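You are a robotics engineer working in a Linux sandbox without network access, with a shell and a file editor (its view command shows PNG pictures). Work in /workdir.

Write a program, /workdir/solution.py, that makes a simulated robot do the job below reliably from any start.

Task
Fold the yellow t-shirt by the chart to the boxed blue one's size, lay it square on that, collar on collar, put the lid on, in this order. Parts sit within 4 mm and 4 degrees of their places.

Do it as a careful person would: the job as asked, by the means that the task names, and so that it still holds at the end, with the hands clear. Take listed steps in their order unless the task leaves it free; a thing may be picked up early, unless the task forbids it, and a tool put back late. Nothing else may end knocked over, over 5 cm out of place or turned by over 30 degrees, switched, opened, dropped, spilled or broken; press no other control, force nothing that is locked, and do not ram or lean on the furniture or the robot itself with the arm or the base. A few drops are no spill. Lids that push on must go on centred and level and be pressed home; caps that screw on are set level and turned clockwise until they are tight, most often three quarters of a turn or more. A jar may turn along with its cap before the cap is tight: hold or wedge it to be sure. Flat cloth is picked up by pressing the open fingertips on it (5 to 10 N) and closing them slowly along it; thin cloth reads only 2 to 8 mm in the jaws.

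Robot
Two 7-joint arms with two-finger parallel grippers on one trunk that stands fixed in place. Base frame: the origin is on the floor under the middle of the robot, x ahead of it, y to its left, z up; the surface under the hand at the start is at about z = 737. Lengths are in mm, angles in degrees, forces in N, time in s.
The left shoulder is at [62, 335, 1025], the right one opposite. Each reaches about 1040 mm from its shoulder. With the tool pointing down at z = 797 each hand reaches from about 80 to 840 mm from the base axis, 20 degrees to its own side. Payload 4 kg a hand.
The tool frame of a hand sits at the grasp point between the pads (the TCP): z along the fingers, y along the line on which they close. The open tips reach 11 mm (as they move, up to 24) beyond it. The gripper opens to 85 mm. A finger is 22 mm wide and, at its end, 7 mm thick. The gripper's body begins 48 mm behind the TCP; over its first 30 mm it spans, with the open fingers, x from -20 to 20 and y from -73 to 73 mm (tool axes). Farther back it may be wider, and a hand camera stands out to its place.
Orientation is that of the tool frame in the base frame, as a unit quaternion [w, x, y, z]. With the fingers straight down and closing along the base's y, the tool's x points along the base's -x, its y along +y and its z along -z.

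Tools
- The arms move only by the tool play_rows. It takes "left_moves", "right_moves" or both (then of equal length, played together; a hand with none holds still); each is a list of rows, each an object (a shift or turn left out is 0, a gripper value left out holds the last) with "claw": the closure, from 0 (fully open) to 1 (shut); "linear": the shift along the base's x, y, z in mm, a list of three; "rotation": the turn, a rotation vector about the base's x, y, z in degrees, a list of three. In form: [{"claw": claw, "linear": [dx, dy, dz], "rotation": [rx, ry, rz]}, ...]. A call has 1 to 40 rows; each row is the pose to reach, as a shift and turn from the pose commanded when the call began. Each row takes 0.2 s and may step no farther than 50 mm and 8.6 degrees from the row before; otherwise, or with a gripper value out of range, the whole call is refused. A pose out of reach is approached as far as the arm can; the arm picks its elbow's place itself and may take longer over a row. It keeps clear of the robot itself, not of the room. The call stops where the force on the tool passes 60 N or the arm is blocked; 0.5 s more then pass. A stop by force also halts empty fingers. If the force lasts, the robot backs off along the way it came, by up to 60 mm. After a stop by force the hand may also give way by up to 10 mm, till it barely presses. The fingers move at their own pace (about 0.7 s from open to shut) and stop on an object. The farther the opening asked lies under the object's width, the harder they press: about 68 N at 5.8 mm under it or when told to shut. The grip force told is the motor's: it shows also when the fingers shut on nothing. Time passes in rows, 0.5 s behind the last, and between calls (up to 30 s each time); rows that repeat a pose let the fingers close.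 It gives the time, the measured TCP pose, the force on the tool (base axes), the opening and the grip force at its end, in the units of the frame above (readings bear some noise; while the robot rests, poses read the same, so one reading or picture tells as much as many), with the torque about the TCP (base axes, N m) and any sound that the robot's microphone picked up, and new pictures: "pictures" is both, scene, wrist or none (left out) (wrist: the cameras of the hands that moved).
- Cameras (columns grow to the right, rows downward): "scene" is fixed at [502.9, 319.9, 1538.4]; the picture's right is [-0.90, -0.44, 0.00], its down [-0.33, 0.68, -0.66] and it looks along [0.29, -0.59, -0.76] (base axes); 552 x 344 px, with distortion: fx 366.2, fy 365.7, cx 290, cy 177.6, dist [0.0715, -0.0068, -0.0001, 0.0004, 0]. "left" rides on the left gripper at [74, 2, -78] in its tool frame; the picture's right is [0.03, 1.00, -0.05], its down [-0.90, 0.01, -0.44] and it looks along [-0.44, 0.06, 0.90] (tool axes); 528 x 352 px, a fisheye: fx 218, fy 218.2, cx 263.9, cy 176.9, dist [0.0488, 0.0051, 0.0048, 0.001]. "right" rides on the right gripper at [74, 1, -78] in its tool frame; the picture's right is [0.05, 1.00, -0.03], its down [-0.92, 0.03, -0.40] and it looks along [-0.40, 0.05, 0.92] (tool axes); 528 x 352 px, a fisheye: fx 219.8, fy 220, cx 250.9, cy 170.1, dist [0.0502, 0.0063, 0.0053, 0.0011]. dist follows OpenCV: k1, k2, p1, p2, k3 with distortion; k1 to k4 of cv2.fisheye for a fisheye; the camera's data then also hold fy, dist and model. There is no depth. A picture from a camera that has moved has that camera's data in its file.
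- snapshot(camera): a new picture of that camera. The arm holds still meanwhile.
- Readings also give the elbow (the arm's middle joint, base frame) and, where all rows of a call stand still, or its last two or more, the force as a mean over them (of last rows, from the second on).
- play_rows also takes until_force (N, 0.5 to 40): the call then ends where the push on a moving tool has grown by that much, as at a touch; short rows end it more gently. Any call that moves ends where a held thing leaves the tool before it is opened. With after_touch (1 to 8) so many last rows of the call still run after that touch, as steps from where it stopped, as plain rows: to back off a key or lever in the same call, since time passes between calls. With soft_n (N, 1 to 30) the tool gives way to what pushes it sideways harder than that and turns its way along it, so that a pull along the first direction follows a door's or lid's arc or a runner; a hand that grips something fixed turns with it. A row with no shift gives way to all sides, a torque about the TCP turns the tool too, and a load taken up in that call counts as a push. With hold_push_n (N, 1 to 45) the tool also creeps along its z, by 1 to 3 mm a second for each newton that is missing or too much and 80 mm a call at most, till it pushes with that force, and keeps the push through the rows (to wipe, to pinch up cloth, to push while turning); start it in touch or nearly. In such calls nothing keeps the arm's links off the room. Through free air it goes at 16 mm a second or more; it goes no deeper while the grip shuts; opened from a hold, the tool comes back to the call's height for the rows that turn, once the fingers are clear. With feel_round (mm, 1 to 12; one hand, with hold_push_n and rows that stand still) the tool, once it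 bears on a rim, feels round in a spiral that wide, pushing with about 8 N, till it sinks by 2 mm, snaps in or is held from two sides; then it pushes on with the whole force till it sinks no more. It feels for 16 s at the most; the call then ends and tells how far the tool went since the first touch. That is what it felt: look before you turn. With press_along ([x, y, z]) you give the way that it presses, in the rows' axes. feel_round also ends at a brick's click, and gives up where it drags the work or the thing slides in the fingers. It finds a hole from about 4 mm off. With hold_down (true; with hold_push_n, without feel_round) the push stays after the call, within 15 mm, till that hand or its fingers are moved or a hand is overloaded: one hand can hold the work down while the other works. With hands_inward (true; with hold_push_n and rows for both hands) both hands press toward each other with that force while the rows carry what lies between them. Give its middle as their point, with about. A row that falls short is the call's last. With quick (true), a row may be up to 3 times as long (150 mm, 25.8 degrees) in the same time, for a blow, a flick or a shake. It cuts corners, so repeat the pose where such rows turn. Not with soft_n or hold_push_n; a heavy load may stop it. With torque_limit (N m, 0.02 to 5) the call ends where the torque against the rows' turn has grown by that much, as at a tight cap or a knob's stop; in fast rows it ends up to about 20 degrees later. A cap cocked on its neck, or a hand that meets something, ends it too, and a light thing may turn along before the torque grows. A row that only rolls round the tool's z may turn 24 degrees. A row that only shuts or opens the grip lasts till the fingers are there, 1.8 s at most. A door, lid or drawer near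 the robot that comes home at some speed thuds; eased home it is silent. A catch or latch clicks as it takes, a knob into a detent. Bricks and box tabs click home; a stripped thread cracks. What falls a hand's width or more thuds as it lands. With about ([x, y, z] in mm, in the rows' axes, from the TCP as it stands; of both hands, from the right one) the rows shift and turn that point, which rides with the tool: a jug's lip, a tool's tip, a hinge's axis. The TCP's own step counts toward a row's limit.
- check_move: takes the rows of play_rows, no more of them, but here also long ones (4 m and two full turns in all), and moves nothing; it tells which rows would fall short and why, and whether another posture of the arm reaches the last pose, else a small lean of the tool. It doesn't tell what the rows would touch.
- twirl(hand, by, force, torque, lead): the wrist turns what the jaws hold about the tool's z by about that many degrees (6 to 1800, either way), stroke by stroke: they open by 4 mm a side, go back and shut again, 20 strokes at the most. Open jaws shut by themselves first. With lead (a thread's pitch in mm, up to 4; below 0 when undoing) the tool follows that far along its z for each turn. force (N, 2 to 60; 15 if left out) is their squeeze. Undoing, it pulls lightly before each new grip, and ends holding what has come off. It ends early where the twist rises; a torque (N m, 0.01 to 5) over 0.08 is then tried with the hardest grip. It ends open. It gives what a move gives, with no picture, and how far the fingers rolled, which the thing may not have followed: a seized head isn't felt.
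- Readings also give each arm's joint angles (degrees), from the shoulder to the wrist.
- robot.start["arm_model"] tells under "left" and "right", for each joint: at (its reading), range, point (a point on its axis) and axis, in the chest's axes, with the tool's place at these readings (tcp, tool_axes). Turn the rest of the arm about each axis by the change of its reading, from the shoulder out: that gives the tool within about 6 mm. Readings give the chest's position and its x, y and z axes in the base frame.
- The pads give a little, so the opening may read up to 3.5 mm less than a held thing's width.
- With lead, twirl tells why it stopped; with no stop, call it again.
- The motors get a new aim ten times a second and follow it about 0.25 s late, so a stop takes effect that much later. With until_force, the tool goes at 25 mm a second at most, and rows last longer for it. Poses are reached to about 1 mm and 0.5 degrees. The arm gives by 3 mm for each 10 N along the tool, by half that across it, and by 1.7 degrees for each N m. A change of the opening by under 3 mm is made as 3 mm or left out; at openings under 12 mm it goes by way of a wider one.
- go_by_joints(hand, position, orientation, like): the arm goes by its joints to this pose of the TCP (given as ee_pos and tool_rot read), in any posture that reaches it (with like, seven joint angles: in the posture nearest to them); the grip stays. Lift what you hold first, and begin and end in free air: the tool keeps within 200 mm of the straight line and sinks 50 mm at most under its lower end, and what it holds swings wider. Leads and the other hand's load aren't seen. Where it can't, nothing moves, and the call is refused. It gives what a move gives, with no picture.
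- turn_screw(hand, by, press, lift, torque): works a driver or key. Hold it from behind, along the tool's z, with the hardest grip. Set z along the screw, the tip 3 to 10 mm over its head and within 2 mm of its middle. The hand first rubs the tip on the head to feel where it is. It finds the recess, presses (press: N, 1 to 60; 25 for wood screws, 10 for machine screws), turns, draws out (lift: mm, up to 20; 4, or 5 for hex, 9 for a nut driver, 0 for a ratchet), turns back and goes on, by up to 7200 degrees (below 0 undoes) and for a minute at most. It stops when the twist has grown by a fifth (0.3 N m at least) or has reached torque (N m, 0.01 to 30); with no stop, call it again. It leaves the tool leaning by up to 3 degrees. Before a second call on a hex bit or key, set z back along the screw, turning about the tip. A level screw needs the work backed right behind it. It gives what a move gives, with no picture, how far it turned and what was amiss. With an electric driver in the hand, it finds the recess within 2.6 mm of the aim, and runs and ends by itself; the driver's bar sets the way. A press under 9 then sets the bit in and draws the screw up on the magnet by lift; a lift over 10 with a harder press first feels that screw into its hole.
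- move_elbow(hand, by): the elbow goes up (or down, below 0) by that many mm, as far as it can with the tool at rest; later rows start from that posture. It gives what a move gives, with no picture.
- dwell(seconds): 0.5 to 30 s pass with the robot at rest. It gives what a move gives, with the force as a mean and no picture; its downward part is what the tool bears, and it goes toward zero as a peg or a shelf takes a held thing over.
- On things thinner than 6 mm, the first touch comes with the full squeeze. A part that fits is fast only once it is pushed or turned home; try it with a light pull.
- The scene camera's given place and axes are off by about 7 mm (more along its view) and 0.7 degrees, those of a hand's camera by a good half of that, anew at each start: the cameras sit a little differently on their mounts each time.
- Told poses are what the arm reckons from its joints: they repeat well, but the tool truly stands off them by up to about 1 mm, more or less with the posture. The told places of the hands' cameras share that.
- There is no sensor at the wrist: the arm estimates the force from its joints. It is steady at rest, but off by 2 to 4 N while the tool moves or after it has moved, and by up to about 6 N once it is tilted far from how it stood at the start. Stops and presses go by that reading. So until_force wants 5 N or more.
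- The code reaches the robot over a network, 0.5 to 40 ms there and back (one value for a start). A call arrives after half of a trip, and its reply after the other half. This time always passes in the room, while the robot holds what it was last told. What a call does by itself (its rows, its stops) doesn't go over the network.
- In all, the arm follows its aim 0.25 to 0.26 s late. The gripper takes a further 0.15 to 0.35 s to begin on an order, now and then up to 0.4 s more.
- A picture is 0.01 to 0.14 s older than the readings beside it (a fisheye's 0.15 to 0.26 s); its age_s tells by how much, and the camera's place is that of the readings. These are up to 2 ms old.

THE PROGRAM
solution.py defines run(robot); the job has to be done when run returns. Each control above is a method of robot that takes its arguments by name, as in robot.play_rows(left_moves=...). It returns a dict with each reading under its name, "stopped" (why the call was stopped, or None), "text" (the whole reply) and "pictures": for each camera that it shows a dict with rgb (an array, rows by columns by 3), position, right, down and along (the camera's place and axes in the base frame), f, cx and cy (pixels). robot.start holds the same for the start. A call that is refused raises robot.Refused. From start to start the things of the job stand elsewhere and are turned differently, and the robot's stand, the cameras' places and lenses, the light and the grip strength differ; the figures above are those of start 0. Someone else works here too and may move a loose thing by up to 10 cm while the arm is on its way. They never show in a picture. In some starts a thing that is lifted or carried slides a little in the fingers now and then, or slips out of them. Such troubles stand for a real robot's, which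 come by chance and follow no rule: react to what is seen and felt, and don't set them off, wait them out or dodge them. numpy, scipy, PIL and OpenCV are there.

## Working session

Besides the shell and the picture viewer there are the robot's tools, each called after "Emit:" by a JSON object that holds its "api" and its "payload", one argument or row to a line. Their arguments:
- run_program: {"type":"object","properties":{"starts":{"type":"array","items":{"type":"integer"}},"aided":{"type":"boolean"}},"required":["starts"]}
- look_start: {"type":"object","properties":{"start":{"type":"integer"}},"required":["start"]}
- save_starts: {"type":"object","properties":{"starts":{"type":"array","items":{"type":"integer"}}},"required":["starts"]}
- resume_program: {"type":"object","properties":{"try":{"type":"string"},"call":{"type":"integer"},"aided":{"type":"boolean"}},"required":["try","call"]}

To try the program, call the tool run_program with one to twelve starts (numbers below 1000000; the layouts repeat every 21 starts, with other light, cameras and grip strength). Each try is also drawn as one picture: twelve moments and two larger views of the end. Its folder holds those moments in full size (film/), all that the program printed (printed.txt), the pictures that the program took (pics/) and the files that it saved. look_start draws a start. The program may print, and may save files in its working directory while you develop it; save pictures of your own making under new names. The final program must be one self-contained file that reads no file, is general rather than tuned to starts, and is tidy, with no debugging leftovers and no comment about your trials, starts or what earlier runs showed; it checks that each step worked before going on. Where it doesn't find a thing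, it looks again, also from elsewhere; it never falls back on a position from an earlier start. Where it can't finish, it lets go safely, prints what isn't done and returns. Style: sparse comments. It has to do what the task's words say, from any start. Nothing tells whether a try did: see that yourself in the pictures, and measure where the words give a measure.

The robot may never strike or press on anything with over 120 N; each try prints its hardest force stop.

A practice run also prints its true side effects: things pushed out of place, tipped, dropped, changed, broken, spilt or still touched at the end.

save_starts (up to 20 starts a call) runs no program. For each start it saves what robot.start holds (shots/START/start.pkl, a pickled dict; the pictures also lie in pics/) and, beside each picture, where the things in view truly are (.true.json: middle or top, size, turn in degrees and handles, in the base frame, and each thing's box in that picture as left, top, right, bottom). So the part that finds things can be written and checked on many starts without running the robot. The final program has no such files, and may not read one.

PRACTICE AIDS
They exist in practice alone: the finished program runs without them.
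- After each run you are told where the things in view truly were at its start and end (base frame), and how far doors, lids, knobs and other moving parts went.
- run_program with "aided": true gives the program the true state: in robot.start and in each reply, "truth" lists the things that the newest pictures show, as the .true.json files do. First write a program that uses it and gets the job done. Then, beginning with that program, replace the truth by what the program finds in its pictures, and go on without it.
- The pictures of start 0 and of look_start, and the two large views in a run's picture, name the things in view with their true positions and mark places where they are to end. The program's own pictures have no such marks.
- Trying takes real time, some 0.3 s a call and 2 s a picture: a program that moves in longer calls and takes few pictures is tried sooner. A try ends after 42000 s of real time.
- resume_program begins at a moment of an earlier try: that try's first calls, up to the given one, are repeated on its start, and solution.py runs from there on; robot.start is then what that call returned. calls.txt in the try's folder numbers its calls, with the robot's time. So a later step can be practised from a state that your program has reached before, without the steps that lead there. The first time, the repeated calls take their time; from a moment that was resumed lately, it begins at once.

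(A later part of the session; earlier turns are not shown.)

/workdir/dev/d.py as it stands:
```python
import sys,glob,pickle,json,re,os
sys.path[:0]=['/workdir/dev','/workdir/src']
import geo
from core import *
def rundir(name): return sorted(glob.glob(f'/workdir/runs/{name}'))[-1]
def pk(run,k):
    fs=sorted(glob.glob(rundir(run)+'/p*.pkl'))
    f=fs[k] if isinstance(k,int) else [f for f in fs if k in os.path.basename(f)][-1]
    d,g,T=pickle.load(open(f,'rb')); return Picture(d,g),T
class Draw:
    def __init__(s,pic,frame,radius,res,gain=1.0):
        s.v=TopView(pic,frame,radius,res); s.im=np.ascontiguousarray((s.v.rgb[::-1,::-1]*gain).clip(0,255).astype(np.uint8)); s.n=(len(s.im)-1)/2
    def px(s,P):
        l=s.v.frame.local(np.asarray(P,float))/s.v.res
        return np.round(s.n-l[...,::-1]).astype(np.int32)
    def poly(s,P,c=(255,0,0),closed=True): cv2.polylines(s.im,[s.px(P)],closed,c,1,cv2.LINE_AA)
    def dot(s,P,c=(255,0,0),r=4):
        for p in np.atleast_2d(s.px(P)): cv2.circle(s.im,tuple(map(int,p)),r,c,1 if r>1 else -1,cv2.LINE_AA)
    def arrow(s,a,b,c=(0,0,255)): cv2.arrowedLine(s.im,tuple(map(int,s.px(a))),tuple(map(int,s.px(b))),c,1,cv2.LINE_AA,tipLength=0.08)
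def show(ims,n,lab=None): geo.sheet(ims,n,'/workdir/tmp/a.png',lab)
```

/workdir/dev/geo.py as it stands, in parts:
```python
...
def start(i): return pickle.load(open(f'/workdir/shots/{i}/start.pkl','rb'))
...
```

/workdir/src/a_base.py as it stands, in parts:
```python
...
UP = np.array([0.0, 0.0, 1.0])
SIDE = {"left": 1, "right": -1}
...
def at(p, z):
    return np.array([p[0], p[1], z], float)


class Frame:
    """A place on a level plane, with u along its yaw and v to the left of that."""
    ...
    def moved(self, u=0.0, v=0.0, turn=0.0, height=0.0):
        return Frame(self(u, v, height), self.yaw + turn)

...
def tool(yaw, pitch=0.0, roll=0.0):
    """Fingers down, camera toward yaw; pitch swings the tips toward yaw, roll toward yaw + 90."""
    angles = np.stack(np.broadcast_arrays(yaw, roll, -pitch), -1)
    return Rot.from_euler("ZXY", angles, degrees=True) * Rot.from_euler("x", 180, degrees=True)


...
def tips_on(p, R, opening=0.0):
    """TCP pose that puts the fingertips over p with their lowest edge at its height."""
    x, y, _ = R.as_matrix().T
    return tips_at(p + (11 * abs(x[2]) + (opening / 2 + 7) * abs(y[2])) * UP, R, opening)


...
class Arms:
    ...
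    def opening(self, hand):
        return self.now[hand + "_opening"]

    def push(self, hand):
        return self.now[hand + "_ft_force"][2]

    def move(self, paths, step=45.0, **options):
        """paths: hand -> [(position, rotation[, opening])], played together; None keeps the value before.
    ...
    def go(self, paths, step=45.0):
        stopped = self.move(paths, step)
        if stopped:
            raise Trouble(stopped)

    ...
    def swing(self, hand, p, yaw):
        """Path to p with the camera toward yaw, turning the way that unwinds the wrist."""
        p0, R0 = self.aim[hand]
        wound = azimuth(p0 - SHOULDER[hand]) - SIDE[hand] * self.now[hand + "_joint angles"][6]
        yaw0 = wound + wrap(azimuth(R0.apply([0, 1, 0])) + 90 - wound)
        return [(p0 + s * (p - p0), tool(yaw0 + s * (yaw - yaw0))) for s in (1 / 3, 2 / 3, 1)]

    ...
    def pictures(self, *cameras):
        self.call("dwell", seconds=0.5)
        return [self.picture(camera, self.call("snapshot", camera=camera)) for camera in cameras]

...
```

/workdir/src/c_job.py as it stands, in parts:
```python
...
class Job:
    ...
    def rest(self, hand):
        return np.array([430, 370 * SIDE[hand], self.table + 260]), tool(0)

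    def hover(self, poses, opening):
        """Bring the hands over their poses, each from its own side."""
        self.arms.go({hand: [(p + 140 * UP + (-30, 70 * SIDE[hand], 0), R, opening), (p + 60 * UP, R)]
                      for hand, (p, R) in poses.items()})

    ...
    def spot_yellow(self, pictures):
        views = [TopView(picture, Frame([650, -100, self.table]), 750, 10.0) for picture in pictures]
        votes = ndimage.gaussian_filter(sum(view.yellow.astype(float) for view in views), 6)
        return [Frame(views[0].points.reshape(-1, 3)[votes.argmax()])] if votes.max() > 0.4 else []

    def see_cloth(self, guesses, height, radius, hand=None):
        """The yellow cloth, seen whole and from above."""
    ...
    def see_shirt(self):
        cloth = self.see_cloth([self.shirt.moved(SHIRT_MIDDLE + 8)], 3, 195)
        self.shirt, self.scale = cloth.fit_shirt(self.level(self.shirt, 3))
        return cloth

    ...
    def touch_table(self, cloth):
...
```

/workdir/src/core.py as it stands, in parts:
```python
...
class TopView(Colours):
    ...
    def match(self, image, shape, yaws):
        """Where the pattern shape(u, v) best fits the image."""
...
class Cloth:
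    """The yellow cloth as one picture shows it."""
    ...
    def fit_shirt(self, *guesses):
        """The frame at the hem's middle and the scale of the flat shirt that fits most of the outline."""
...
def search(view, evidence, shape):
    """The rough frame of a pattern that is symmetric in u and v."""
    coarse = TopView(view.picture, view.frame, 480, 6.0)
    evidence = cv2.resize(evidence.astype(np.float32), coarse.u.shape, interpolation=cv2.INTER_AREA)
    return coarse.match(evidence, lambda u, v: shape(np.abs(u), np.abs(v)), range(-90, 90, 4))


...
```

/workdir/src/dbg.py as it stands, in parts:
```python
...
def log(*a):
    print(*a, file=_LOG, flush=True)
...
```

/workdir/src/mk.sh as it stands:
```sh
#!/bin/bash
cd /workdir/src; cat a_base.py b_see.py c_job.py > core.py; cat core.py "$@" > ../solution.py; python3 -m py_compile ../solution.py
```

Emit:
{"api": "run_program", "payload": {
  "starts": [12,7,4,15,14,20],
  "aided": true
}}

```text
start 12: the program crashed; ended at 111 s after 71 calls; force stops 0; side effects: none; picture: runs/016_start12/film.png
truly, at the start (base frame, mm): yellow baby t-shirt middle [737.0, 105.0, 752.0], its own corners (two of the hem, then the upper outer ends) [[552.0, -26.0, 752.0], [559.0, 243.0, 754.0], [830.0, 312.0, 753.0], [820.0, -107.0, 753.0]], the middle of its top edge [898.0, 101.0, 751.0], 100% lying open; white bow lid middle [736.0, -530.0, 803.0], turned -76.0 degrees
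truly, at the end (base frame, mm): yellow baby t-shirt middle [732.0, 138.0, 752.0], its own corners (two of the hem, then the upper outer ends) [[548.0, 6.0, 752.0], [555.0, 273.0, 755.0], [821.0, 344.0, 752.0], [817.0, -73.0, 753.0]], the middle of its top edge [892.0, 136.0, 751.0], 100% lying open; white bow lid middle [736.0, -530.0, 803.0], turned -76.0 degrees
Traceback (most recent call last):
  File "solution.py", line 960, in run
    job.fold_side(1, False)
    ~~~~~~~~~~~~~^^^^^^^^^^
  File "solution.py", line 1002, in w
    r = fn(*a, **k); log(f"#{_N[0]} === {name} ->", r); return r
  File "solution.py", line 830, in fold_side
    raise Trouble("a side would not fold in neatly")
<run_path>.Trouble: a side would not fold in neatly

start 7: the program crashed; ended at 262 s after 160 calls; force stops 3, the hardest at 74 N; side effects: baby pile is still touched; baby tee is still touched; picture: runs/016_start7/film.png
truly, at the start (base frame, mm): yellow baby t-shirt middle [641.0, -327.0, 747.0], its own corners (two of the hem, then the upper outer ends) [[558.0, -255.0, 753.0], [571.0, -113.0, 748.0], [832.0, -215.0, 746.0], [577.0, -544.0, 746.0]], the middle of its top edge [765.0, -426.0, 745.0], 96% lying open; white bow lid middle [264.0, -776.0, 797.0], turned -130.0 degrees; folded blue baby t-shirt middle [395.0, -582.0, 760.0]; baby gift box middle [397.0, -583.0, 764.0], turned -127.0 degrees
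truly, at the end (base frame, mm): yellow baby t-shirt middle [541.0, -468.0, 758.0], its own corners (two of the hem, then the upper outer ends) [[492.0, -361.0, 749.0], [536.0, -301.0, 758.0], [572.0, -462.0, 760.0], [557.0, -549.0, 782.0]], the middle of its top edge [642.0, -525.0, 767.0], 37% lying open; white bow lid middle [264.0, -776.0, 797.0], turned -130.0 degrees; folded blue baby t-shirt middle [395.0, -582.0, 760.0]; baby gift box middle [397.0, -583.0, 764.0], turned -127.0 degrees
Traceback (most recent call last):
  File "solution.py", line 961, in run
    job.fold_side(-1, True)
    ~~~~~~~~~~~~~^^^^^^^^^^
  File "solution.py", line 1002, in w
    r = fn(*a, **k); log(f"#{_N[0]} === {name} ->", r); return r
  File "solution.py", line 808, in fold_side
    cloth = self.spread([side] if last else [side, -side])
  File "solution.py", line 1002, in w
    r = fn(*a, **k); log(f"#{_N[0]} === {name} ->", r); return r
  File "solution.py", line 749, in spread
    raise Trouble("the t-shirt would not lie flat")
<run_path>.Trouble: the t-shirt would not lie flat

start 4: the program crashed; ended at 148 s after 98 calls; force stops 0; side effects: none; picture: runs/016_start4/film.png
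truly, at the start (base frame, mm): yellow baby t-shirt middle [687.0, 188.0, 749.0], its own corners (two of the hem, then the upper outer ends) [[554.0, 56.0, 748.0], [493.0, 303.0, 750.0], [754.0, 404.0, 749.0], [790.0, -12.0, 749.0]], the middle of its top edge [846.0, 202.0, 748.0], 100% lying open; white bow lid middle [708.0, -449.0, 798.0], turned -107.0 degrees
truly, at the end (base frame, mm): yellow baby t-shirt middle [681.0, 120.0, 751.0], its own corners (two of the hem, then the upper outer ends) [[527.0, 3.0, 755.0], [498.0, 148.0, 761.0], [758.0, 94.0, 759.0], [785.0, -45.0, 749.0]], the middle of its top edge [836.0, 170.0, 748.0], 77% lying open; white bow lid middle [708.0, -449.0, 798.0], turned -107.0 degrees; folded blue baby t-shirt middle [749.0, -186.0, 763.0]; baby gift box middle [751.0, -186.0, 767.0], turned -95.0 degrees
Traceback (most recent call last):
  File "solution.py", line 961, in run
    job.fold_side(-1, True)
    ~~~~~~~~~~~~~^^^^^^^^^^
  File "solution.py", line 1002, in w
    r = fn(*a, **k); log(f"#{_N[0]} === {name} ->", r); return r
  File "solution.py", line 830, in fold_side
    raise Trouble("a side would not fold in neatly")
<run_path>.Trouble: a side would not fold in neatly

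start 15: the program crashed; ended at 253 s after 168 calls; force stops 0; side effects: baby box is still touched; baby tee is still touched; picture: runs/016_start15/film.png
truly, at the start (base frame, mm): yellow baby t-shirt middle [705.0, 144.0, 735.0], its own corners (two of the hem, then the upper outer ends) [[534.0, -3.0, 733.0], [518.0, 266.0, 736.0], [787.0, 347.0, 734.0], [822.0, -30.0, 734.0]], the middle of its top edge [854.0, 142.0, 736.0], 98% lying open; white bow lid middle [735.0, -464.0, 784.0], turned -76.0 degrees
truly, at the end (base frame, mm): yellow baby t-shirt middle [688.0, 96.0, 736.0], its own corners (two of the hem, then the upper outer ends) [[516.0, -1.0, 733.0], [528.0, 174.0, 746.0], [753.0, 60.0, 741.0], [725.0, -57.0, 747.0]], the middle of its top edge [839.0, 90.0, 733.0], 72% lying open; white bow lid middle [735.0, -464.0, 784.0], turned -76.0 degrees; folded blue baby t-shirt middle [683.0, -209.0, 753.0]; baby gift box middle [695.0, -224.0, 758.0], turned -76.0 degrees
Traceback (most recent call last):
  File "solution.py", line 961, in run
    job.fold_side(-1, True)
    ~~~~~~~~~~~~~^^^^^^^^^^
  File "solution.py", line 1002, in w
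    r = fn(*a, **k); log(f"#{_N[0]} === {name} ->", r); return r
  File "solution.py", line 830, in fold_side
    raise Trouble("a side would not fold in neatly")
<run_path>.Trouble: a side would not fold in neatly

start 14: the program crashed; ended at 76 s after 47 calls; force stops 0; side effects: none; picture: runs/016_start14/film.png
truly, at the start (base frame, mm): yellow baby t-shirt middle [706.0, 53.0, 740.0], its own corners (two of the hem, then the upper outer ends) [[514.0, -68.0, 740.0], [534.0, 201.0, 742.0], [809.0, 256.0, 741.0], [778.0, -162.0, 741.0]], the middle of its top edge [866.0, 42.0, 739.0], 100% lying open; white bow lid middle [686.0, -591.0, 788.0], turned -79.0 degrees
truly, at the end (base frame, mm): yellow baby t-shirt middle [700.0, 35.0, 741.0], its own corners (two of the hem, then the upper outer ends) [[513.0, -64.0, 739.0], [528.0, 112.0, 752.0], [779.0, 10.0, 753.0], [777.0, -156.0, 740.0]], the middle of its top edge [863.0, 48.0, 739.0], 82% lying open; white bow lid middle [686.0, -591.0, 788.0], turned -79.0 degrees; folded blue baby t-shirt middle [642.0, -334.0, 754.0]; baby gift box middle [643.0, -332.0, 757.0], turned -58.0 degrees
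Traceback (most recent call last):
  File "solution.py", line 961, in run
    job.fold_side(-1, True)
    ~~~~~~~~~~~~~^^^^^^^^^^
  File "solution.py", line 1002, in w
    r = fn(*a, **k); log(f"#{_N[0]} === {name} ->", r); return r
  File "solution.py", line 819, in fold_side
    if not self.pinch(cloth, grips, outward):
           ~~~~~~~~~~^^^^^^^^^^^^^^^^^^^^^^^
  File "solution.py", line 760, in pinch
    self.hover(poses, 36)
    ~~~~~~~~~~^^^^^^^^^^^
  File "solution.py", line 555, in hover
    self.arms.go({hand: [(p + 140 * UP + (-30, 70 * SIDE[hand], 0), R, opening), (p + 60 * UP, R)]
    ~~~~~~~~~~~~^^^^^^^^^^^^^^^^^^^^^^^^^^^^^^^^^^^^^^^^^^^^^^^^^^^^^^^^^^^^^^^^^^^^^^^^^^^^^^^^^^
  File "solution.py", line 203, in go
    raise Trouble(stopped)
<run_path>.Trouble: a hand fell short

start 20: the program crashed; ended at 116 s after 68 calls; force stops 0; side effects: none; picture: runs/016_start20/film.png
truly, at the start (base frame, mm): yellow baby t-shirt middle [643.0, -275.0, 751.0], its own corners (two of the hem, then the upper outer ends) [[425.0, -286.0, 749.0], [572.0, -61.0, 752.0], [671.0, -210.0, 761.0], [612.0, -495.0, 750.0]], the middle of its top edge [784.0, -356.0, 749.0], 92% lying open; white bow lid middle [276.0, -769.0, 799.0], turned -159.0 degrees; folded blue baby t-shirt middle [456.0, -555.0, 764.0]; baby gift box middle [458.0, -555.0, 768.0], turned -121.0 degrees
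truly, at the end (base frame, mm): yellow baby t-shirt middle [647.0, -262.0, 751.0], its own corners (two of the hem, then the upper outer ends) [[433.0, -258.0, 749.0], [535.0, -121.0, 763.0], [711.0, -310.0, 766.0], [621.0, -466.0, 750.0]], the middle of its top edge [793.0, -326.0, 749.0], 80% lying open; white bow lid middle [276.0, -769.0, 799.0], turned -159.0 degrees; folded blue baby t-shirt middle [456.0, -555.0, 764.0]; baby gift box middle [458.0, -555.0, 768.0], turned -121.0 degrees
Traceback (most recent call last):
  File "solution.py", line 961, in run
    job.fold_side(-1, True)
    ~~~~~~~~~~~~~^^^^^^^^^^
  File "solution.py", line 1002, in w
    r = fn(*a, **k); log(f"#{_N[0]} === {name} ->", r); return r
  File "solution.py", line 819, in fold_side
    if not self.pinch(cloth, grips, outward):
           ~~~~~~~~~~^^^^^^^^^^^^^^^^^^^^^^^
  File "solution.py", line 760, in pinch
    self.hover(poses, 36)
    ~~~~~~~~~~^^^^^^^^^^^
  File "solution.py", line 555, in hover
    self.arms.go({hand: [(p + 140 * UP + (-30, 70 * SIDE[hand], 0), R, opening), (p + 60 * UP, R)]
    ~~~~~~~~~~~~^^^^^^^^^^^^^^^^^^^^^^^^^^^^^^^^^^^^^^^^^^^^^^^^^^^^^^^^^^^^^^^^^^^^^^^^^^^^^^^^^^
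  File "solution.py", line 203, in go
    raise Trouble(stopped)
<run_path>.Trouble: a hand fell short
```

```bash
cd /workdir; grep -h calib\  runs/016*/log.txt; echo; sed -n '/>>> fold_side/,$p' runs/016_start12/log.txt | grep -v snap | cut -c1-330 | head -42; for i in 14 20 4 15; do echo "== $i"; grep -E "TEXT|^side|^reach|has_moved -> True|^gaps" runs/016_start$i/log.txt | sed 's/array//g' | cut -c1-330 | head -9; done
```

```text
calib [  -1.8   -1.5  753.6 -244.1] [0.2]
calib [  -0.4   -2.1  643.5 -332. ] [0.]
calib [   2.    -1.1  694.4 -223.1] [0.1]
calib [   0.9   -4.7  458.3 -556.1] [0.]
calib [   2.1   -0.5  750.2 -183. ] [0.2]
calib [   1.    -1.2  397.  -582.5] [0.]

#28 >>> fold_side
#28 >>> spread
#29 [31s t=42.9] look:584 stop=None
       left [664.2 104.6 979.2] F [-1.6, 0.6, -0.5] o 84.8 q [ 25  47  10  48  -6  82 -16]
       right [ 429.8 -370.8 1009.8] F [1.0, 0.0, 4.1] o 85.2 q [-26  12 -24 101   6  68   0]
#31 === fit_shirt -> (F([549.9 111.2 752.4], -1.2), 1.0265800250606882)
gaps [2.9 0.6 1.3 4.3 0.2 1.3]
#31 === spread -> <<run_path>.Cloth object at 0x7fa84d1e3c50>
side {'left': array([271. , 196.1]), 'right': array([ 28.7, 117. ])} {'left': array([12.,  0.]), 'right': array([28.,  0.])} {'left': array([20., 16.]), 'right': array([28., 16.])} {'left': array([28., 24.]), 'right': array([28., 40.])} 0.58 0.020000000000000004 0.24000000000000005
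side {'right': array([271. , 196.1]), 'left': array([ 28.7, 117. ])} {'left': array([-24.,   0.]), 'right': array([56.,  0.])} {'left': array([-12., -16.]), 'right': array([40., 32.])} {'left': array([-20.,  16.]), 'right': array([48., 40.])} 472.9875839796921 0.6479703026287872 0.25000000000000006
#32 [37s t=50.1] hover:555 stop=None
       left [820.2 319.  833.2] F [-0.1, 0.8, -1.0] o 35.6 q [ 1 67  3 33 -3 68  2]
       right [571.4 246.4 834.9] F [-0.3, -1.0, 2.3] o 36.4 q [ 54  67 -14  40  42  65 -74]
#35 === has_moved -> False
#35 === has_moved -> False
#36 [42s t=52.4] come_down:732 stop=None
       left [822.  319.2 776.6] F [0.0, 2.1, 4.6] o 35.6 q [ 1 70  3 36 -3 61  2]
       right [571.  247.  777.5] F [1.1, -0.5, 6.9] o 36.4 q [ 54  71 -13  42  42  59 -78]
#37 [53s t=53.9] pinch:763 stop=None
       left [820.6 301.8 777.5] F [0.4, 2.3, 4.3] o 1.6 q [ 3 70  3 36 -3 62  0]
       right [570.1 229.3 778.5] F [0.9, -0.7, 6.2] o 0.0 q [ 52  68 -14  48  45  56 -80]
#38 [68s t=56.5] release:775 stop=None
       left [820.8 326.8 823. ] F [-0.3, -0.9, -0.2] o 29.6 q [ 1 67  3 34 -3 67  2]
       right [571.3 253.  825.5] F [-0.2, -0.2, 0.4] o 30.0 q [ 54  69 -15  38  42  65 -74]
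#38 >>> spread
#39 [69s t=58.6] withdraw:566 stop=None
       left [771.6 375.8 939.8] F [-0.6, 1.5, -0.2] o 29.6 q [-4 53  2 44 -3 72  6]
       right [537.6 165.3 939.2] F [0.6, -1.5, 1.7] o 30.0 q [ 48  48 -17  63  42  63 -77]
#40 [71s t=62.4] look:584 stop=None
       left [668.4 141.8 979.8] F [0.4, 0.9, 0.8] o 84.8 q [ 19  45   3  51  -1  79 -16]
       right [ 431.1 -369.1 1009.4] F [0.0, -1.0, 2.3] o 85.2 q [-26  13 -25 100   6  68  -1]
#42 === fit_shirt -> (F([550.3 121.8 752.4], -1.0), 1.024327641393657)
gaps [3.  0.3 1.9 4.4 1.  1.1]
#42 === spread -> <<run_path>.Cloth object at 0x7fa84c680770>
side {'left': array([270.4, 195.6]), 'right': array([ 28.7, 116.8])} {'left': array([12.,  0.]), 'right': array([28.,  0.])} {'left': array([20., 16.]), 'right': array([28., 16.])} {'left': array([28., 24.]), 'right': array([28., 40.])} 0.58 0.020000000000000004 0.24000000000000005
side {'right': array([270.4, 195.6]), 'left': array([ 28.7, 116.8])} {'left': array([-20.,   0.]), 'right': array([56.,  0.])} {'left': array([ -4., -16.]), 'right': array([40., 24.])} {'left': array([-16.,  16.]), 'right': array([52., 40.])} 449.60287633847605 0.6231506425601111 0.22000000000000006
#43 [77s t=69.1] hover:555 stop=None
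       left [819.8 330.9 833.8] F [-0.9, 1.2, -0.6] o 36.0 q [ 0 67  2 34 -3 68  2]
       right [571.1 256.9 833.7] F [-0.7, -1.5, 2.1] o 36.4 q [ 54  69 -15  36  41  66 -73]
#46 === has_moved -> False
#46 === has_moved -> False
#47 [85s t=71.4] come_down:732 stop=None
== 14
gaps [3.3 0.8 1.3 4.8 0.9 1. ]
side {'left': ([262.1, 189.6]), 'right': ([ 27.8, 113.2])} {'left': ([12.,  0.]), 'right': ([16.,  0.])} {'left': ([20., 16.]), 'right': ([20., 16.])} {'left': ([28., 24.]), 'right': ([24., 40.])} 0.25564253007392124 0.020000000000000004 0.28913640289983433
side {'right': ([262.1, 189.6]), 'left': ([ 27.8, 113.2])} {'left': ([-20.,   0.]), 'right': ([56.,  0.])} {'left': ([ 0., -8.]), 'right': ([36., 32.])} {'left': ([-16.,  16.]), 'right': ([48., 40.])} 84.1357107508577 0.6172388596591472 0.25000000000000006
reach 82.06223424484348 77.09881582287522
gaps [3.4 0.7 0.9]
side {'left': ([260.4, 188.4]), 'right': ([ 27.6, 112.4])} {'left': ([32.,  0.]), 'right': ([44.,  0.])} {'left': ([ 32., -16.]), 'right': ([ 44., -16.])} {'left': ([ 32., -32.]), 'right': ([ 44., -32.])} 1.8500000000000003 0.0 0.0
side {'right': ([260.4, 188.4]), 'left': ([ 27.6, 112.4])} {'left': ([0., 0.]), 'right': ([8., 0.])} {'left': ([ 12., -24.]), 'right': ([20.,  0.])} {'left': ([ 24., -40.]), 'right': ([32.,  0.])} 0.04000000000000001 0.010000000000000002 1.4006871620490293
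   TEXT ['left hand out of reach, approached as far as the arm can: row 11 (row 11: the arm would meet the other arm; short by 32.0 mm and 0.0 degrees)', 'right hand out of reach, approached as far as the arm can: row 11 (row 11: joint 7 at its end (1 is at the shoulder); short by 6.0 mm and 0.0 degrees)']
== 20
gaps [ 2.2 67.1  5.7  4.9  0.9  2. ]
gaps [ 3.6  1.1 11.   3.3  1.2  7.4]
gaps [2.3 2.5 2.2 2.6 0.8 2.1]
side {'left': ([251. , 181.6]), 'right': ([ 26.6, 108.4])} {'left': ([36.,  0.]), 'right': ([48.,  0.])} {'left': ([36.,  0.]), 'right': ([44., 16.])} {'left': ([40., -8.]), 'right': ([44., 32.])} 2.25 0.015000000000000003 1.0337615736352366
side {'right': ([251. , 181.6]), 'left': ([ 26.6, 108.4])} {'left': ([24.,  0.]), 'right': ([24.,  0.])} {'left': ([24., 16.]), 'right': ([24., 16.])} {'left': ([24., 32.]), 'right': ([24., 32.])} 0.7413294679798889 0.0 0.0
   TEXT ['right hand out of reach, approached as far as the arm can: row 10 (row 10: joint 6, 7 at its end (1 is at the shoulder); short by 18.0 mm and 3.0 degrees)']
reach 84.49653514750064 75.02229484300926
   TEXT ['right hand out of reach, approached as far as the arm can: row 1 (row 1: joint 6, 7 at its end (1 is at the shoulder); short by 17.0 mm and 3.0 degrees)']
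gaps [2.8 0.4 2.3]
== 4
gaps [ 2.6  0.2  0.4 26.9  0.7  1.7]
gaps [3.6 0.8 1.  2.3 1.2 1.5]
side {'left': ([265.1, 191.8]), 'right': ([ 28.1, 114.5])} {'left': ([0., 0.]), 'right': ([16.,  0.])} {'left': ([ 8., 16.]), 'right': ([20., 16.])} {'left': ([20., 24.]), 'right': ([20., 32.])} 0.16000000000000003 0.015000000000000003 0.30000000000000004
side {'right': ([265.1, 191.8]), 'left': ([ 28.1, 114.5])} {'left': ([-20.,   0.]), 'right': ([56.,  0.])} {'left': ([ -8., -16.]), 'right': ([40., 32.])} {'left': ([-16.,  16.]), 'right': ([48., 40.])} 247.6839612049626 0.6025 0.25000000000000006
reach 73.72697478162662 75.79181375157322
gaps [2.9 0.8 0.4]
side {'left': ([264.4, 191.3]), 'right': ([ 28. , 114.2])} {'left': ([16.,  0.]), 'right': ([28.,  0.])} {'left': ([ 16., -16.]), 'right': ([ 28., -16.])} {'left': ([ 16., -32.]), 'right': ([ 28., -32.])} 0.6499999999999999 0.0 0.0
side {'right': ([264.4, 191.3]), 'left': ([ 28. , 114.2])} {'left': ([4., 0.]), 'right': ([16.,  0.])} {'left': ([ 20., -24.]), 'right': ([28.,  0.])} {'left': ([ 32., -40.]), 'right': ([40.,  8.])} 0.17006880749367928 0.022500000000000006 1.918318547695483
gaps [4.7 0.8 0.6]
== 15
gaps [ 1.7  0.9  2.9  5.  26.4 32. ]
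gaps [ 4.1 14.1 11.2  1.7  1.4  0.6]
gaps [ 2.6  9.2 10.3  2.9  1.2  1.3]
side {'left': ([261.8, 189.4]), 'right': ([ 27.8, 113.1])} {'left': ([4., 0.]), 'right': ([12.,  0.])} {'left': ([12.,  8.]), 'right': ([16., 16.])} {'left': ([20., 16.]), 'right': ([16., 32.])} 0.10986519325049496 0.0025000000000000005 0.33000000000000007
side {'right': ([261.8, 189.4]), 'left': ([ 27.8, 113.1])} {'left': ([-20.,   0.]), 'right': ([56.,  0.])} {'left': ([ 0., -8.]), 'right': ([36., 32.])} {'left': ([-16.,  16.]), 'right': ([48., 40.])} 198.88078620405375 0.6197425920167771 0.25000000000000006
reach 86.21577359837804 76.43505286667381
gaps [6.9 1.  1. ]
side {'left': ([259.2, 187.5]), 'right': ([ 27.5, 111.9])} {'left': ([24.,  0.]), 'right': ([32.,  0.])} {'left': ([ 24., -16.]), 'right': ([ 32., -16.])} {'left': ([ 24., -32.]), 'right': ([ 32., -32.])} 1.0000123521062472 0.0 0.0
side {'right': ([259.2, 187.5]), 'left': ([ 27.5, 111.9])} {'left': ([8., 0.]), 'right': ([16.,  0.])} {'left': ([ 20., -24.]), 'right': ([28.,  0.])} {'left': ([ 28., -40.]), 'right': ([36.,  8.])} 0.2188532270502721 0.025000000000000005 1.5571213814731137
```

```bash
cd /workdir; for i in 12 14 20 4 15 7; do echo "== $i"; grep -A2 "pinch:763" runs/016_start$i/log.txt | grep -E "left|right" | awk '{printf "%s | ", $0; if(NR%2==0) print ""}' | sed -E 's/ +/ /g; s/q \[[^]]*\]//g'; done; echo; grep -B7 -A3 "fell short" runs/016_start14/log.txt | grep -E "^#|left \[|right \[" | cut -c1-150; grep -E "^#.*stop|^ +right" runs/016_start20/log.txt | sed -E 's/F \[[^]]*\]//; s/ +/ /g' | paste -sd' ' | sed 's/ #/\n#/g' | grep right | cut -c1-130
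```

```text
== 12
 left [820.6 301.8 777.5] F [0.4, 2.3, 4.3] o 1.6  | right [570.1 229.3 778.5] F [0.9, -0.7, 6.2] o 0.0  | 
 left [819.3 313.9 776.9] F [-0.3, 2.9, 3.1] o 2.0  | right [570.9 241. 778.5] F [0.8, 0.3, 6.9] o 0.0  | 
 left [817.5 320.6 777. ] F [0.3, 3.1, 3.6] o 2.0  | right [567.6 248.8 778.5] F [-0.3, -0.3, 6.1] o 0.0  | 
 left [817.7 324.7 777.6] F [-1.5, 1.1, 3.8] o 0.0  | right [567.3 252.8 778.7] F [0.1, 2.1, 6.6] o 1.2  | 
== 14
 left [796.6 238. 764.7] F [1.4, 3.0, 4.4] o 1.2  | right [554.7 180.1 765.3] F [1.0, 1.3, 2.6] o 2.3  | 
== 20
 right [ 802.7 -141.6 775.7] F [1.1, 1.3, 4.4] o 1.8  | left [573.4 -89.5 775.6] F [2.0, 0.6, 3.0] o 2.8  | 
== 4
 left [743.9 378.6 771.1] F [-1.5, 1.7, 6.7] o 2.4  | right [507.4 281. 774.8] F [1.1, 2.6, 5.4] o 2.4  | 
 left [764.7 -2.4 772.8] F [-0.3, -0.1, 2.9] o 1.5  | right [519.4 55.7 774.9] F [1.6, -2.6, 5.8] o 0.0  | 
 left [764. -14.7 772.9] F [0.8, -0.2, 3.4] o 0.9  | right [520. 42.8 774.9] F [-0.3, -2.6, 8.0] o 0.0  | 
 left [765.9 -19.9 772.9] F [0.6, -0.5, 3.2] o 0.0  | right [520.6 31.4 775. ] F [0.3, -3.5, 8.6] o 1.5  | 
 left [766. -24.9 772.8] F [-0.5, 0.2, 4.1] o 0.9  | right [521.1 21.3 775.1] F [-0.4, -2.9, 8.6] o 2.1  | 
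== 15
 left [765.8 341.9 758. ] F [0.4, 0.5, 5.5] o 1.9  | right [536. 241.9 759. ] F [-1.7, 1.5, 4.2] o 2.9  | 
 left [787.7 -36.4 759.6] F [1.2, -2.8, 5.1] o 1.6  | right [547.5 19.1 759.3] F [-2.3, -2.1, 6.5] o 1.6  | 
== 7
 right [ 804.3 -218.9 771. ] F [-0.5, 1.0, 3.5] o 1.5  | left [ 574.6 -141.6 771.4] F [2.1, 2.1, -0.4] o 2.4  | 
 right [ 608.9 -495.3 769.8] F [0.5, 0.9, 6.6] o 2.4  | left [ 462.6 -299.7 770.6] F [0.0, -1.9, 2.9] o 2.4  | 

       right [ 429.7 -370.1  997.4] F [0.3, 0.9, -0.2] o 85.3 q [  43   18   65  104  162  -69 -153]
#46 snap {'camera': 'left'} [[[700.0, 35.0, 741.0], [[863.0, 119.0, 743.0], [527.0, 149.0, 744.0], [513.0, -64.0, 739.0], [777.0, -156.0, 740.0]], 755
#46 === fit_shirt -> (F([521.5  71.7 740.1], -4.3), 0.9863704759166425)
#46 === spread -> <<run_path>.Cloth object at 0x7fe299dd5a30>
#47 [122s t=75.7] hover:555 stop=a hand fell short
       right [ 760.4 -157.8  825.4] F [0.5, 1.2, 0.5] o 36.0 q [  34   81   94   43   92  -92 -175]
       left [530.3 -40.1 841.7] F [-0.2, 2.0, -0.8] o 35.7 q [ 41  50   5  68  -5  62 -31]
#1 [3s t=5.4] survey:677 stop=None  right [ 430.6 -369.1 997.3] o 85.0 q [-23 13 -21 102 5 66 1]
#2 [4s t=7.6] look:584 stop=None  right [ 554. -266.2 1050.4] o 85.0 q [ -7 20 -22 83 11 68 -16]
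#5 [9s t=13.7] touch_table:654 stop=None  right [ 430.3 -369.8 997.4] o 85.0 q [-22 13 -20 102 5 66 1]
#8 [13s t=20.2] look:584 stop=None  right [ 524.3 -191.6 1028.2] o 85.0 q [ 11 22 -17 84 16 70 -64]
#11 [16s t=24.3] look:584 stop=None  right [ 392.4 -520.8 1060.3] o 85.0 q [-27 3 2 102 1 65 -4]
#14 [19s t=27.3] look:584 stop=None  right [ 402.5 -523.5 960. ] o 85.0 q [-28 10 2 113 0 46 -1]
#17 [21s t=31.0] look:584 stop=None  right [ 472.9 -487.2 970.2] o 85.0 q [ -5 22 13 95 6 64 -91]
#20 [24s t=34.7] look:584 stop=None  right [ 401.9 -524.4 970.4] o 85.0 q [-29 10 1 112 0 48 2]
#23 [27s t=38.4] look:584 stop=None  right [ 419.9 -603.1 970.9] o 85.0 q [-54 24 -13 92 -6 64 91]
#26 [30s t=42.1] look:584 stop=None  right [ 402.8 -522.9 960.7] o 85.0 q [-28 10 1 114 0 46 -1]
#29 [33s t=45.4] look:584 stop=None  right [ 598.5 -238.4 1041.7] o 85.0 q [ 11 28 -6 71 11 74 -51]
#32 [39s t=51.6] hover:555 stop=None  right [ 684.4 -229.8 837.1] o 0.0 q [ 0 53 -7 63 -6 61 -56]
#36 [49s t=53.9] come_down:732 stop=None  right [ 683.8 -230.2 777.4] o 0.0 q [ 0 58 -7 66 -6 54 -54]
#37 [83s t=57.9] stroke:727 stop=None  right [ 810.6 -137.6 776.7] o 0.0 q [ 0 79 -55 30 46 68 -77]
#38 [98s t=61.2] withdraw:566 stop=None  right [ 763. -200.2 937.8] o 0.0 q [-10 63 -59 43 43 76 -78]
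#39 [101s t=65.2] look:584 stop=None  right [ 601.5 -245.8 1041.4] o 85.0 q [-18 41 -64 70 46 86 -73]
#42 [107s t=71.7] hover:555 stop=None  right [ 786.1 -294.8 835.8] o 0.0 q [-11 78 -73 28 64 87 40]
#46 [118s t=74.2] come_down:732 stop=None  right [ 786.2 -294.2 776.2] o 0.0 q [-13 82 -73 32 67 81 38]
#47 [128s t=75.5] stroke:727 stop=None  right [ 823.5 -319.9 777.3] o 0.0 q [-12 82 -70 32 70 76 39]
#48 [133s t=77.8] withdraw:566 stop=None  right [ 773.5 -370.3 937.6] o 0.0 q [-21 67 -74 39 65 87 39]
#49 [135s t=80.8] look:584 stop=None  right [ 603.6 -241.6 1041.5] o 85.0 q [-15 38 -57 70 42 83 -68]
#52 [140s t=86.7] hover:555 stop=None  right [ 811.9 -127. 832.3] o 36.4 q [ 13 72 -40 34 61 72 -70]
#56 [146s t=89.0] come_down:732 stop=None  right [ 812.3 -126.7 774.6] o 36.4 q [ 13 76 -40 36 64 68 -74]
#57 [159s t=90.5] pinch:763 stop=None  right [ 802.7 -141.6 775.7] o 1.8 q [ 10 74 -39 43 64 65 -77]
#58 [174s t=92.3] fold_side:822 stop=None  right [ 815.5 -120.7 780.6] o 1.8 q [ 14 76 -39 33 63 69 -72]
#59 [207s t=96.4] turn_over:780 stop=None  right [ 706.1 -304.5 791.5] o 1.8 q [ -31 57 -42 102 120 15 -138]
#60 [216s t=98.3] release:775 stop=None  right [ 692.8 -326.2 841.5] o 29.7 q [ -28 46 -31 104 107 2 -132]
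#61 [217s t=100.4] withdraw:566 stop=None  right [ 643.7 -376.5 937.4] o 29.7 q [ -20 27 -6 108 121 -22 -150]
#62 [220s t=104.3] look:584 stop=a hand fell short  right [ 620.1 -234.9 1032.3] o 85.0 q [ 44 73 126 74 94 -117 -175]
#65 [223s t=107.6] look:584 stop=a hand fell short  right [ 616.5 -232.3 1033.3] o 85.0 q [ 44 73 127 73 94 -118 -176]
#68 [230s t=116.0] hover:555 stop=a hand fell short  right [ 585.7 -500.9 918.6] o 36.0 q [ 18 68 97 78 109 -100 -149]
```

```bash
cd /workdir/src && cat > t3.py <<'E'

def run(robot):
    job = Job(robot); arms = job.arms
    arms.go({hand: arms.swing(hand, job.rest(hand)[0], 0) for hand in SIDE})
    cloth = job.see_cloth(job.spot_yellow(job.first.values()), 3, 250)
    job.shirt, _ = cloth.fit_shirt(); job.touch_table(cloth)
    rng = np.random.default_rng(int(abs(robot.start["left_ee_pos"][2]) * 10))
    cases = [(36, -1), (50, -1), (36, -2.5), (50, -2.5), (36, 0.5), (62, -1)]
    for k in rng.permutation(6):
        o, z = cases[k]
        job.see_shirt(); sh = job.shirt
        R = tool(sh.yaw, 26)
        grips = {"left": (sh(264, 185), sh.v), "right": (sh(36, -112), -sh.v)}
        pose = lambda h, x: tips_on(at(grips[h][0] + grips[h][1] * (x / 2 - (o - 36) * 0.8), job.table + z), R, x)
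        job.hover({h: pose(h, o) for h in SIDE}, o)
        arms.move({h: [(pose(h, o)[0] + d * UP, R) for d in (16, 6, 0)] for h in SIDE})
        f0 = [arms.push(h) for h in SIDE]
        arms.move({h: [(*pose(h, x), x) for x in np.linspace(o, 0, 5)[1:]] + [(None, None)] for h in SIDE})
        o1 = [arms.opening(h) for h in SIDE]
        arms.pictures(*SIDE)
        arms.move({h: [(pose(h, 0)[0] + 40 * UP - 12 * grips[h][1], R)] for h in SIDE})
        o2 = [arms.opening(h) for h in SIDE]
        arms.pictures(*SIDE); c = TRUTH["yellow"]["own_corners"]
        log("PINCH", o, z, f0, o1, o2, [round(c[i][2] - job.table) for i in (2, 0)], _N[0])
        arms.move({h: [(pose(h, 0)[0] + 5 * UP, R), (pose(h, 0)[0] + 5 * UP + 5 * grips[h][1], R, 30), (pose(h, 0)[0] + 5 * UP + 10 * grips[h][1], R), (pose(h, 0)[0] + 5 * UP + 45 * grips[h][1], R)] for h in SIDE})
E
./mk.sh dbg.py t3.py
```

```text
(no output)
```

Emit:
{"api": "run_program", "payload": {
  "starts": [14,35,8,29,9,16],
  "aided": true
}}

```text
start 14: the program ran to its end; ended at 119 s after 96 calls; force stops 0; side effects: baby tee is still touched; picture: runs/017_start14/film.png
truly, at the start (base frame, mm): yellow baby t-shirt middle [706.0, 53.0, 740.0], its own corners (two of the hem, then the upper outer ends) [[514.0, -68.0, 740.0], [534.0, 201.0, 742.0], [809.0, 256.0, 741.0], [778.0, -162.0, 741.0]], the middle of its top edge [866.0, 42.0, 739.0], 100% lying open; white bow lid middle [686.0, -591.0, 788.0], turned -79.0 degrees
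truly, at the end (base frame, mm): yellow baby t-shirt middle [732.0, 150.0, 740.0], its own corners (two of the hem, then the upper outer ends) [[611.0, -25.0, 743.0], [530.0, 214.0, 747.0], [762.0, 375.0, 741.0], [865.0, -24.0, 739.0]], the middle of its top edge [879.0, 197.0, 739.0], 98% lying open; white bow lid middle [686.0, -591.0, 788.0], turned -79.0 degrees; baby gift box middle [643.0, -332.0, 757.0], turned -58.0 degrees; folded blue baby t-shirt middle [642.0, -334.0, 754.0]

start 35: the program ran to its end; ended at 120 s after 96 calls; force stops 0; side effects: baby tee is still touched; picture: runs/017_start35/film.png
truly, at the start (base frame, mm): yellow baby t-shirt middle [706.0, 53.0, 740.0], its own corners (two of the hem, then the upper outer ends) [[514.0, -68.0, 740.0], [534.0, 201.0, 742.0], [809.0, 256.0, 741.0], [778.0, -162.0, 741.0]], the middle of its top edge [866.0, 42.0, 739.0], 100% lying open; white bow lid middle [686.0, -591.0, 788.0], turned -79.0 degrees; folded blue baby t-shirt middle [642.0, -334.0, 754.0]; baby gift box middle [643.0, -332.0, 757.0], turned -58.0 degrees
truly, at the end (base frame, mm): yellow baby t-shirt middle [705.0, 102.0, 740.0], its own corners (two of the hem, then the upper outer ends) [[585.0, -84.0, 739.0], [502.0, 147.0, 744.0], [707.0, 321.0, 742.0], [850.0, -61.0, 739.0]], the middle of its top edge [850.0, 160.0, 739.0], 99% lying open; white bow lid middle [686.0, -591.0, 788.0], turned -79.0 degrees; baby gift box middle [643.0, -332.0, 757.0], turned -58.0 degrees; folded blue baby t-shirt middle [642.0, -334.0, 754.0]

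start 8: the program ran to its end; ended at 117 s after 96 calls; force stops 0; side effects: baby tee is still touched; picture: runs/017_start8/film.png
truly, at the start (base frame, mm): yellow baby t-shirt middle [706.0, 47.0, 733.0], its own corners (two of the hem, then the upper outer ends) [[510.0, -66.0, 733.0], [540.0, 201.0, 735.0], [817.0, 245.0, 734.0], [769.0, -171.0, 734.0]], the middle of its top edge [865.0, 29.0, 732.0], 100% lying open; white bow lid middle [624.0, -597.0, 783.0], turned -52.0 degrees; folded blue baby t-shirt middle [663.0, -306.0, 747.0]; baby gift box middle [665.0, -305.0, 751.0], turned -98.0 degrees
truly, at the end (base frame, mm): yellow baby t-shirt middle [687.0, 36.0, 733.0], its own corners (two of the hem, then the upper outer ends) [[564.0, -114.0, 732.0], [495.0, 102.0, 735.0], [731.0, 250.0, 732.0], [786.0, -144.0, 731.0]], the middle of its top edge [839.0, 69.0, 732.0], 94% lying open; white bow lid middle [624.0, -597.0, 783.0], turned -52.0 degrees; baby gift box middle [665.0, -305.0, 751.0], turned -98.0 degrees; folded blue baby t-shirt middle [663.0, -306.0, 747.0]

start 29: the program ran to its end; ended at 120 s after 96 calls; force stops 0; side effects: baby tee is still touched; picture: runs/017_start29/film.png
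truly, at the start (base frame, mm): yellow baby t-shirt middle [706.0, 47.0, 733.0], its own corners (two of the hem, then the upper outer ends) [[510.0, -66.0, 733.0], [540.0, 201.0, 735.0], [817.0, 245.0, 734.0], [769.0, -171.0, 734.0]], the middle of its top edge [865.0, 29.0, 732.0], 100% lying open; white bow lid middle [624.0, -597.0, 783.0], turned -52.0 degrees; folded blue baby t-shirt middle [663.0, -306.0, 747.0]; baby gift box middle [665.0, -305.0, 751.0], turned -98.0 degrees
truly, at the end (base frame, mm): yellow baby t-shirt middle [725.0, 116.0, 733.0], its own corners (two of the hem, then the upper outer ends) [[585.0, -52.0, 731.0], [527.0, 189.0, 739.0], [768.0, 329.0, 732.0], [848.0, -66.0, 732.0]], the middle of its top edge [875.0, 154.0, 732.0], 100% lying open; white bow lid middle [624.0, -597.0, 783.0], turned -52.0 degrees; baby gift box middle [665.0, -305.0, 751.0], turned -98.0 degrees; folded blue baby t-shirt middle [663.0, -306.0, 747.0]

start 9: the program ran to its end; ended at 122 s after 96 calls; force stops 0; side effects: baby tee is still touched; picture: runs/017_start9/film.png
truly, at the start (base frame, mm): yellow baby t-shirt middle [713.0, -17.0, 751.0], its own corners (two of the hem, then the upper outer ends) [[506.0, -108.0, 750.0], [567.0, 125.0, 750.0], [841.0, 169.0, 751.0], [755.0, -240.0, 752.0]], the middle of its top edge [870.0, -50.0, 750.0], 100% lying open; white bow lid middle [587.0, -611.0, 800.0], turned -85.0 degrees; folded blue baby t-shirt middle [624.0, -375.0, 765.0]; baby gift box middle [626.0, -374.0, 769.0], turned -89.0 degrees
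truly, at the end (base frame, mm): yellow baby t-shirt middle [732.0, 39.0, 752.0], its own corners (two of the hem, then the upper outer ends) [[551.0, -80.0, 750.0], [559.0, 152.0, 751.0], [819.0, 233.0, 753.0], [816.0, -169.0, 751.0]], the middle of its top edge [892.0, 38.0, 750.0], 100% lying open; white bow lid middle [587.0, -611.0, 800.0], turned -85.0 degrees; baby gift box middle [626.0, -374.0, 769.0], turned -89.0 degrees; folded blue baby t-shirt middle [624.0, -375.0, 765.0]

start 16: the program ran to its end; ended at 121 s after 96 calls; force stops 0; side effects: baby tee is still touched; picture: runs/017_start16/film.png
truly, at the start (base frame, mm): yellow baby t-shirt middle [703.0, 24.0, 740.0], its own corners (two of the hem, then the upper outer ends) [[508.0, -88.0, 739.0], [547.0, 157.0, 740.0], [810.0, 222.0, 739.0], [767.0, -192.0, 741.0]], the middle of its top edge [863.0, 7.0, 739.0], 100% lying open; white bow lid middle [574.0, -620.0, 788.0], turned -103.0 degrees; folded blue baby t-shirt middle [616.0, -315.0, 754.0]; baby gift box middle [618.0, -315.0, 758.0], turned -105.0 degrees
truly, at the end (base frame, mm): yellow baby t-shirt middle [675.0, 13.0, 741.0], its own corners (two of the hem, then the upper outer ends) [[535.0, -152.0, 739.0], [492.0, 89.0, 750.0], [712.0, 228.0, 744.0], [791.0, -170.0, 741.0]], the middle of its top edge [826.0, 48.0, 739.0], 97% lying open; white bow lid middle [574.0, -620.0, 788.0], turned -103.0 degrees; baby gift box middle [618.0, -315.0, 758.0], turned -105.0 degrees; folded blue baby t-shirt middle [616.0, -315.0, 754.0]
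```

```bash
cd /workdir; grep PINCH runs/017*/log.txt | sed 's/runs.017_start//; s/.log.txt:PINCH//' | sort -k2,2n -k3,3n
```

```text
14 36 -2.5 [3.8, 5.5] [2.0, 2.0] [2.0, 2.0] [46, 44] 20
16 36 -2.5 [3.2, 8.0] [1.7, 3.1] [1.7, 3.1] [38, 40] 20
29 36 -2.5 [2.8, 7.0] [2.5, 2.8] [2.5, 2.8] [35, 38] 35
35 36 -2.5 [5.9, 6.4] [2.4, 3.2] [2.4, 3.2] [43, 43] 80
8 36 -2.5 [4.3, 8.5] [2.4, 4.3] [2.4, 4.0] [39, 39] 20
9 36 -2.5 [5.1, 6.0] [1.2, 2.8] [0.8, 2.8] [37, 37] 50
14 36 -1 [3.1, 5.1] [2.0, 2.0] [2.0, 2.0] [38, 42] 95
16 36 -1 [2.7, 3.1] [0.0, 2.8] [0.0, 2.8] [8, 46] 35
29 36 -1 [4.2, 1.7] [2.0, 3.1] [2.0, 3.1] [38, 39] 80
35 36 -1 [4.6, 4.9] [2.4, 2.9] [2.4, 2.9] [45, 47] 65
8 36 -1 [3.7, 8.4] [0.0, 4.0] [0.0, 4.0] [1, 34] 80
9 36 -1 [3.9, 3.3] [2.4, 1.6] [2.4, 1.6] [42, 38] 80
14 36 0.5 [1.3, 1.5] [1.7, 2.0] [1.7, 2.0] [43, 42] 50
16 36 0.5 [1.6, 1.9] [0.0, 2.8] [0.0, 2.8] [5, 43] 95
29 36 0.5 [2.3, 1.8] [2.5, 2.8] [2.5, 2.8] [39, 50] 65
35 36 0.5 [2.2, 4.4] [4.0, 2.4] [4.0, 2.4] [51, 45] 20
8 36 0.5 [1.7, 5.1] [0.0, 4.8] [0.0, 4.8] [1, 38] 95
9 36 0.5 [2.6, 2.2] [1.2, 2.0] [1.2, 2.0] [39, 39] 35
14 50 -2.5 [4.2, 5.0] [2.3, 2.3] [2.3, 2.3] [46, 38] 35
16 50 -2.5 [3.8, 7.7] [1.7, 2.8] [1.7, 2.8] [58, 40] 80
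29 50 -2.5 [5.3, 6.9] [2.8, 3.1] [2.8, 3.1] [38, 38] 95
35 50 -2.5 [5.6, 7.1] [2.9, 3.2] [2.9, 3.2] [43, 38] 50
8 50 -2.5 [5.3, 7.8] [2.9, 3.6] [2.9, 3.6] [44, 39] 35
9 50 -2.5 [3.5, 3.4] [1.6, 2.4] [1.6, 2.4] [39, 39] 65
14 50 -1 [3.9, 3.8] [2.0, 2.0] [2.0, 2.0] [39, 45] 80
16 50 -1 [2.0, 3.5] [0.3, 3.9] [0.3, 3.6] [49, 38] 50
29 50 -1 [2.4, 2.4] [3.1, 3.9] [3.1, 3.6] [47, 39] 20
35 50 -1 [5.4, 3.8] [2.9, 3.5] [2.9, 3.5] [33, 39] 95
8 50 -1 [6.3, 3.8] [1.6, 4.0] [1.6, 4.0] [34, 42] 50
9 50 -1 [2.2, 4.1] [2.4, 2.4] [2.4, 2.4] [44, 37] 20
14 62 -1 [2.2, 3.9] [2.0, 3.5] [2.0, 3.5] [44, 39] 65
16 62 -1 [3.4, 4.8] [1.1, 3.6] [1.1, 3.1] [60, 40] 65
29 62 -1 [2.4, 3.9] [2.8, 3.9] [2.8, 3.9] [48, 44] 50
35 62 -1 [4.0, 4.5] [4.0, 3.5] [3.5, 3.5] [43, 41] 35
8 62 -1 [4.5, 5.0] [1.6, 4.8] [1.6, 4.0] [45, 39] 65
9 62 -1 [2.1, 2.8] [4.4, 2.8] [4.4, 2.8] [40, 43] 95
```

```bash
cd /workdir; grep -h " o 0\.[0-9]" runs/01[56]*/log.txt | grep -o " o 0\.[0-9]" | sort | uniq -c; for i in 7 15; do grep -E "^reach|turn_over|release" runs/016_start$i/log.txt | head -8; done; cat > dev/after.py <<'E'
import sys; sys.path.insert(0,'/workdir/dev')
from d import *
# after.py RUNPREFIX REGEX count radius : first single look after each match
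ims=[];lab=[]
for run in sorted(glob.glob(f'/workdir/runs/{sys.argv[1]}')):
    L=open(run+'/log.txt').read().splitlines(); want=False; looked=False; n=0
    for l in L:
        if re.search(sys.argv[2],l): want=True; looked=False
        if want and 'look:' in l: looked=True
        m=re.match(r'#(\d+) === (fit_shirt|fit_rectangle)',l)
        if want and looked and m and n<int(sys.argv[3]):
            pic,T=pk(os.path.basename(run),f'p{int(m.group(1)):03d}_'); want=False; n+=1
            v=[float(x) for x in re.findall(r'-?\d+\.\d*',l)[:4]]; f=Frame(v[:3],v[3]); c=Cloth(pic,f.moved(180 if 'shirt' in m.group(2) else 0))
            r=float(sys.argv[4]); ims.append(Draw(pic,Frame(c.points.mean(0),v[3]),r,r/160,1.1).im); lab.append(run.split('start')[-1]+' #'+m.group(1))
show(ims,int(sys.argv[5]) if len(sys.argv)>5 else 6,lab)
E
python3 dev/after.py '016*' turn_over 2 230 4
```

```text
    192  o 0.0
      2  o 0.9
#52 [164s t=80.9] turn_over:780 stop=None
#53 [172s t=83.4] release:775 stop=None
reach 81.54373857362938 76.11768977832457
#67 [238s t=105.2] turn_over:780 stop=None
#68 [248s t=107.6] release:775 stop=None
reach 138.06109328392785 76.11768977832457
#59 [169s t=89.1] turn_over:780 stop=None
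#60 [177s t=90.8] release:775 stop=None
reach 86.21577359837804 76.43505286667381
#74 [230s t=110.9] turn_over:780 stop=None
#75 [240s t=113.4] release:775 stop=None
reach 134.0616766732244 76.43505286667381
```

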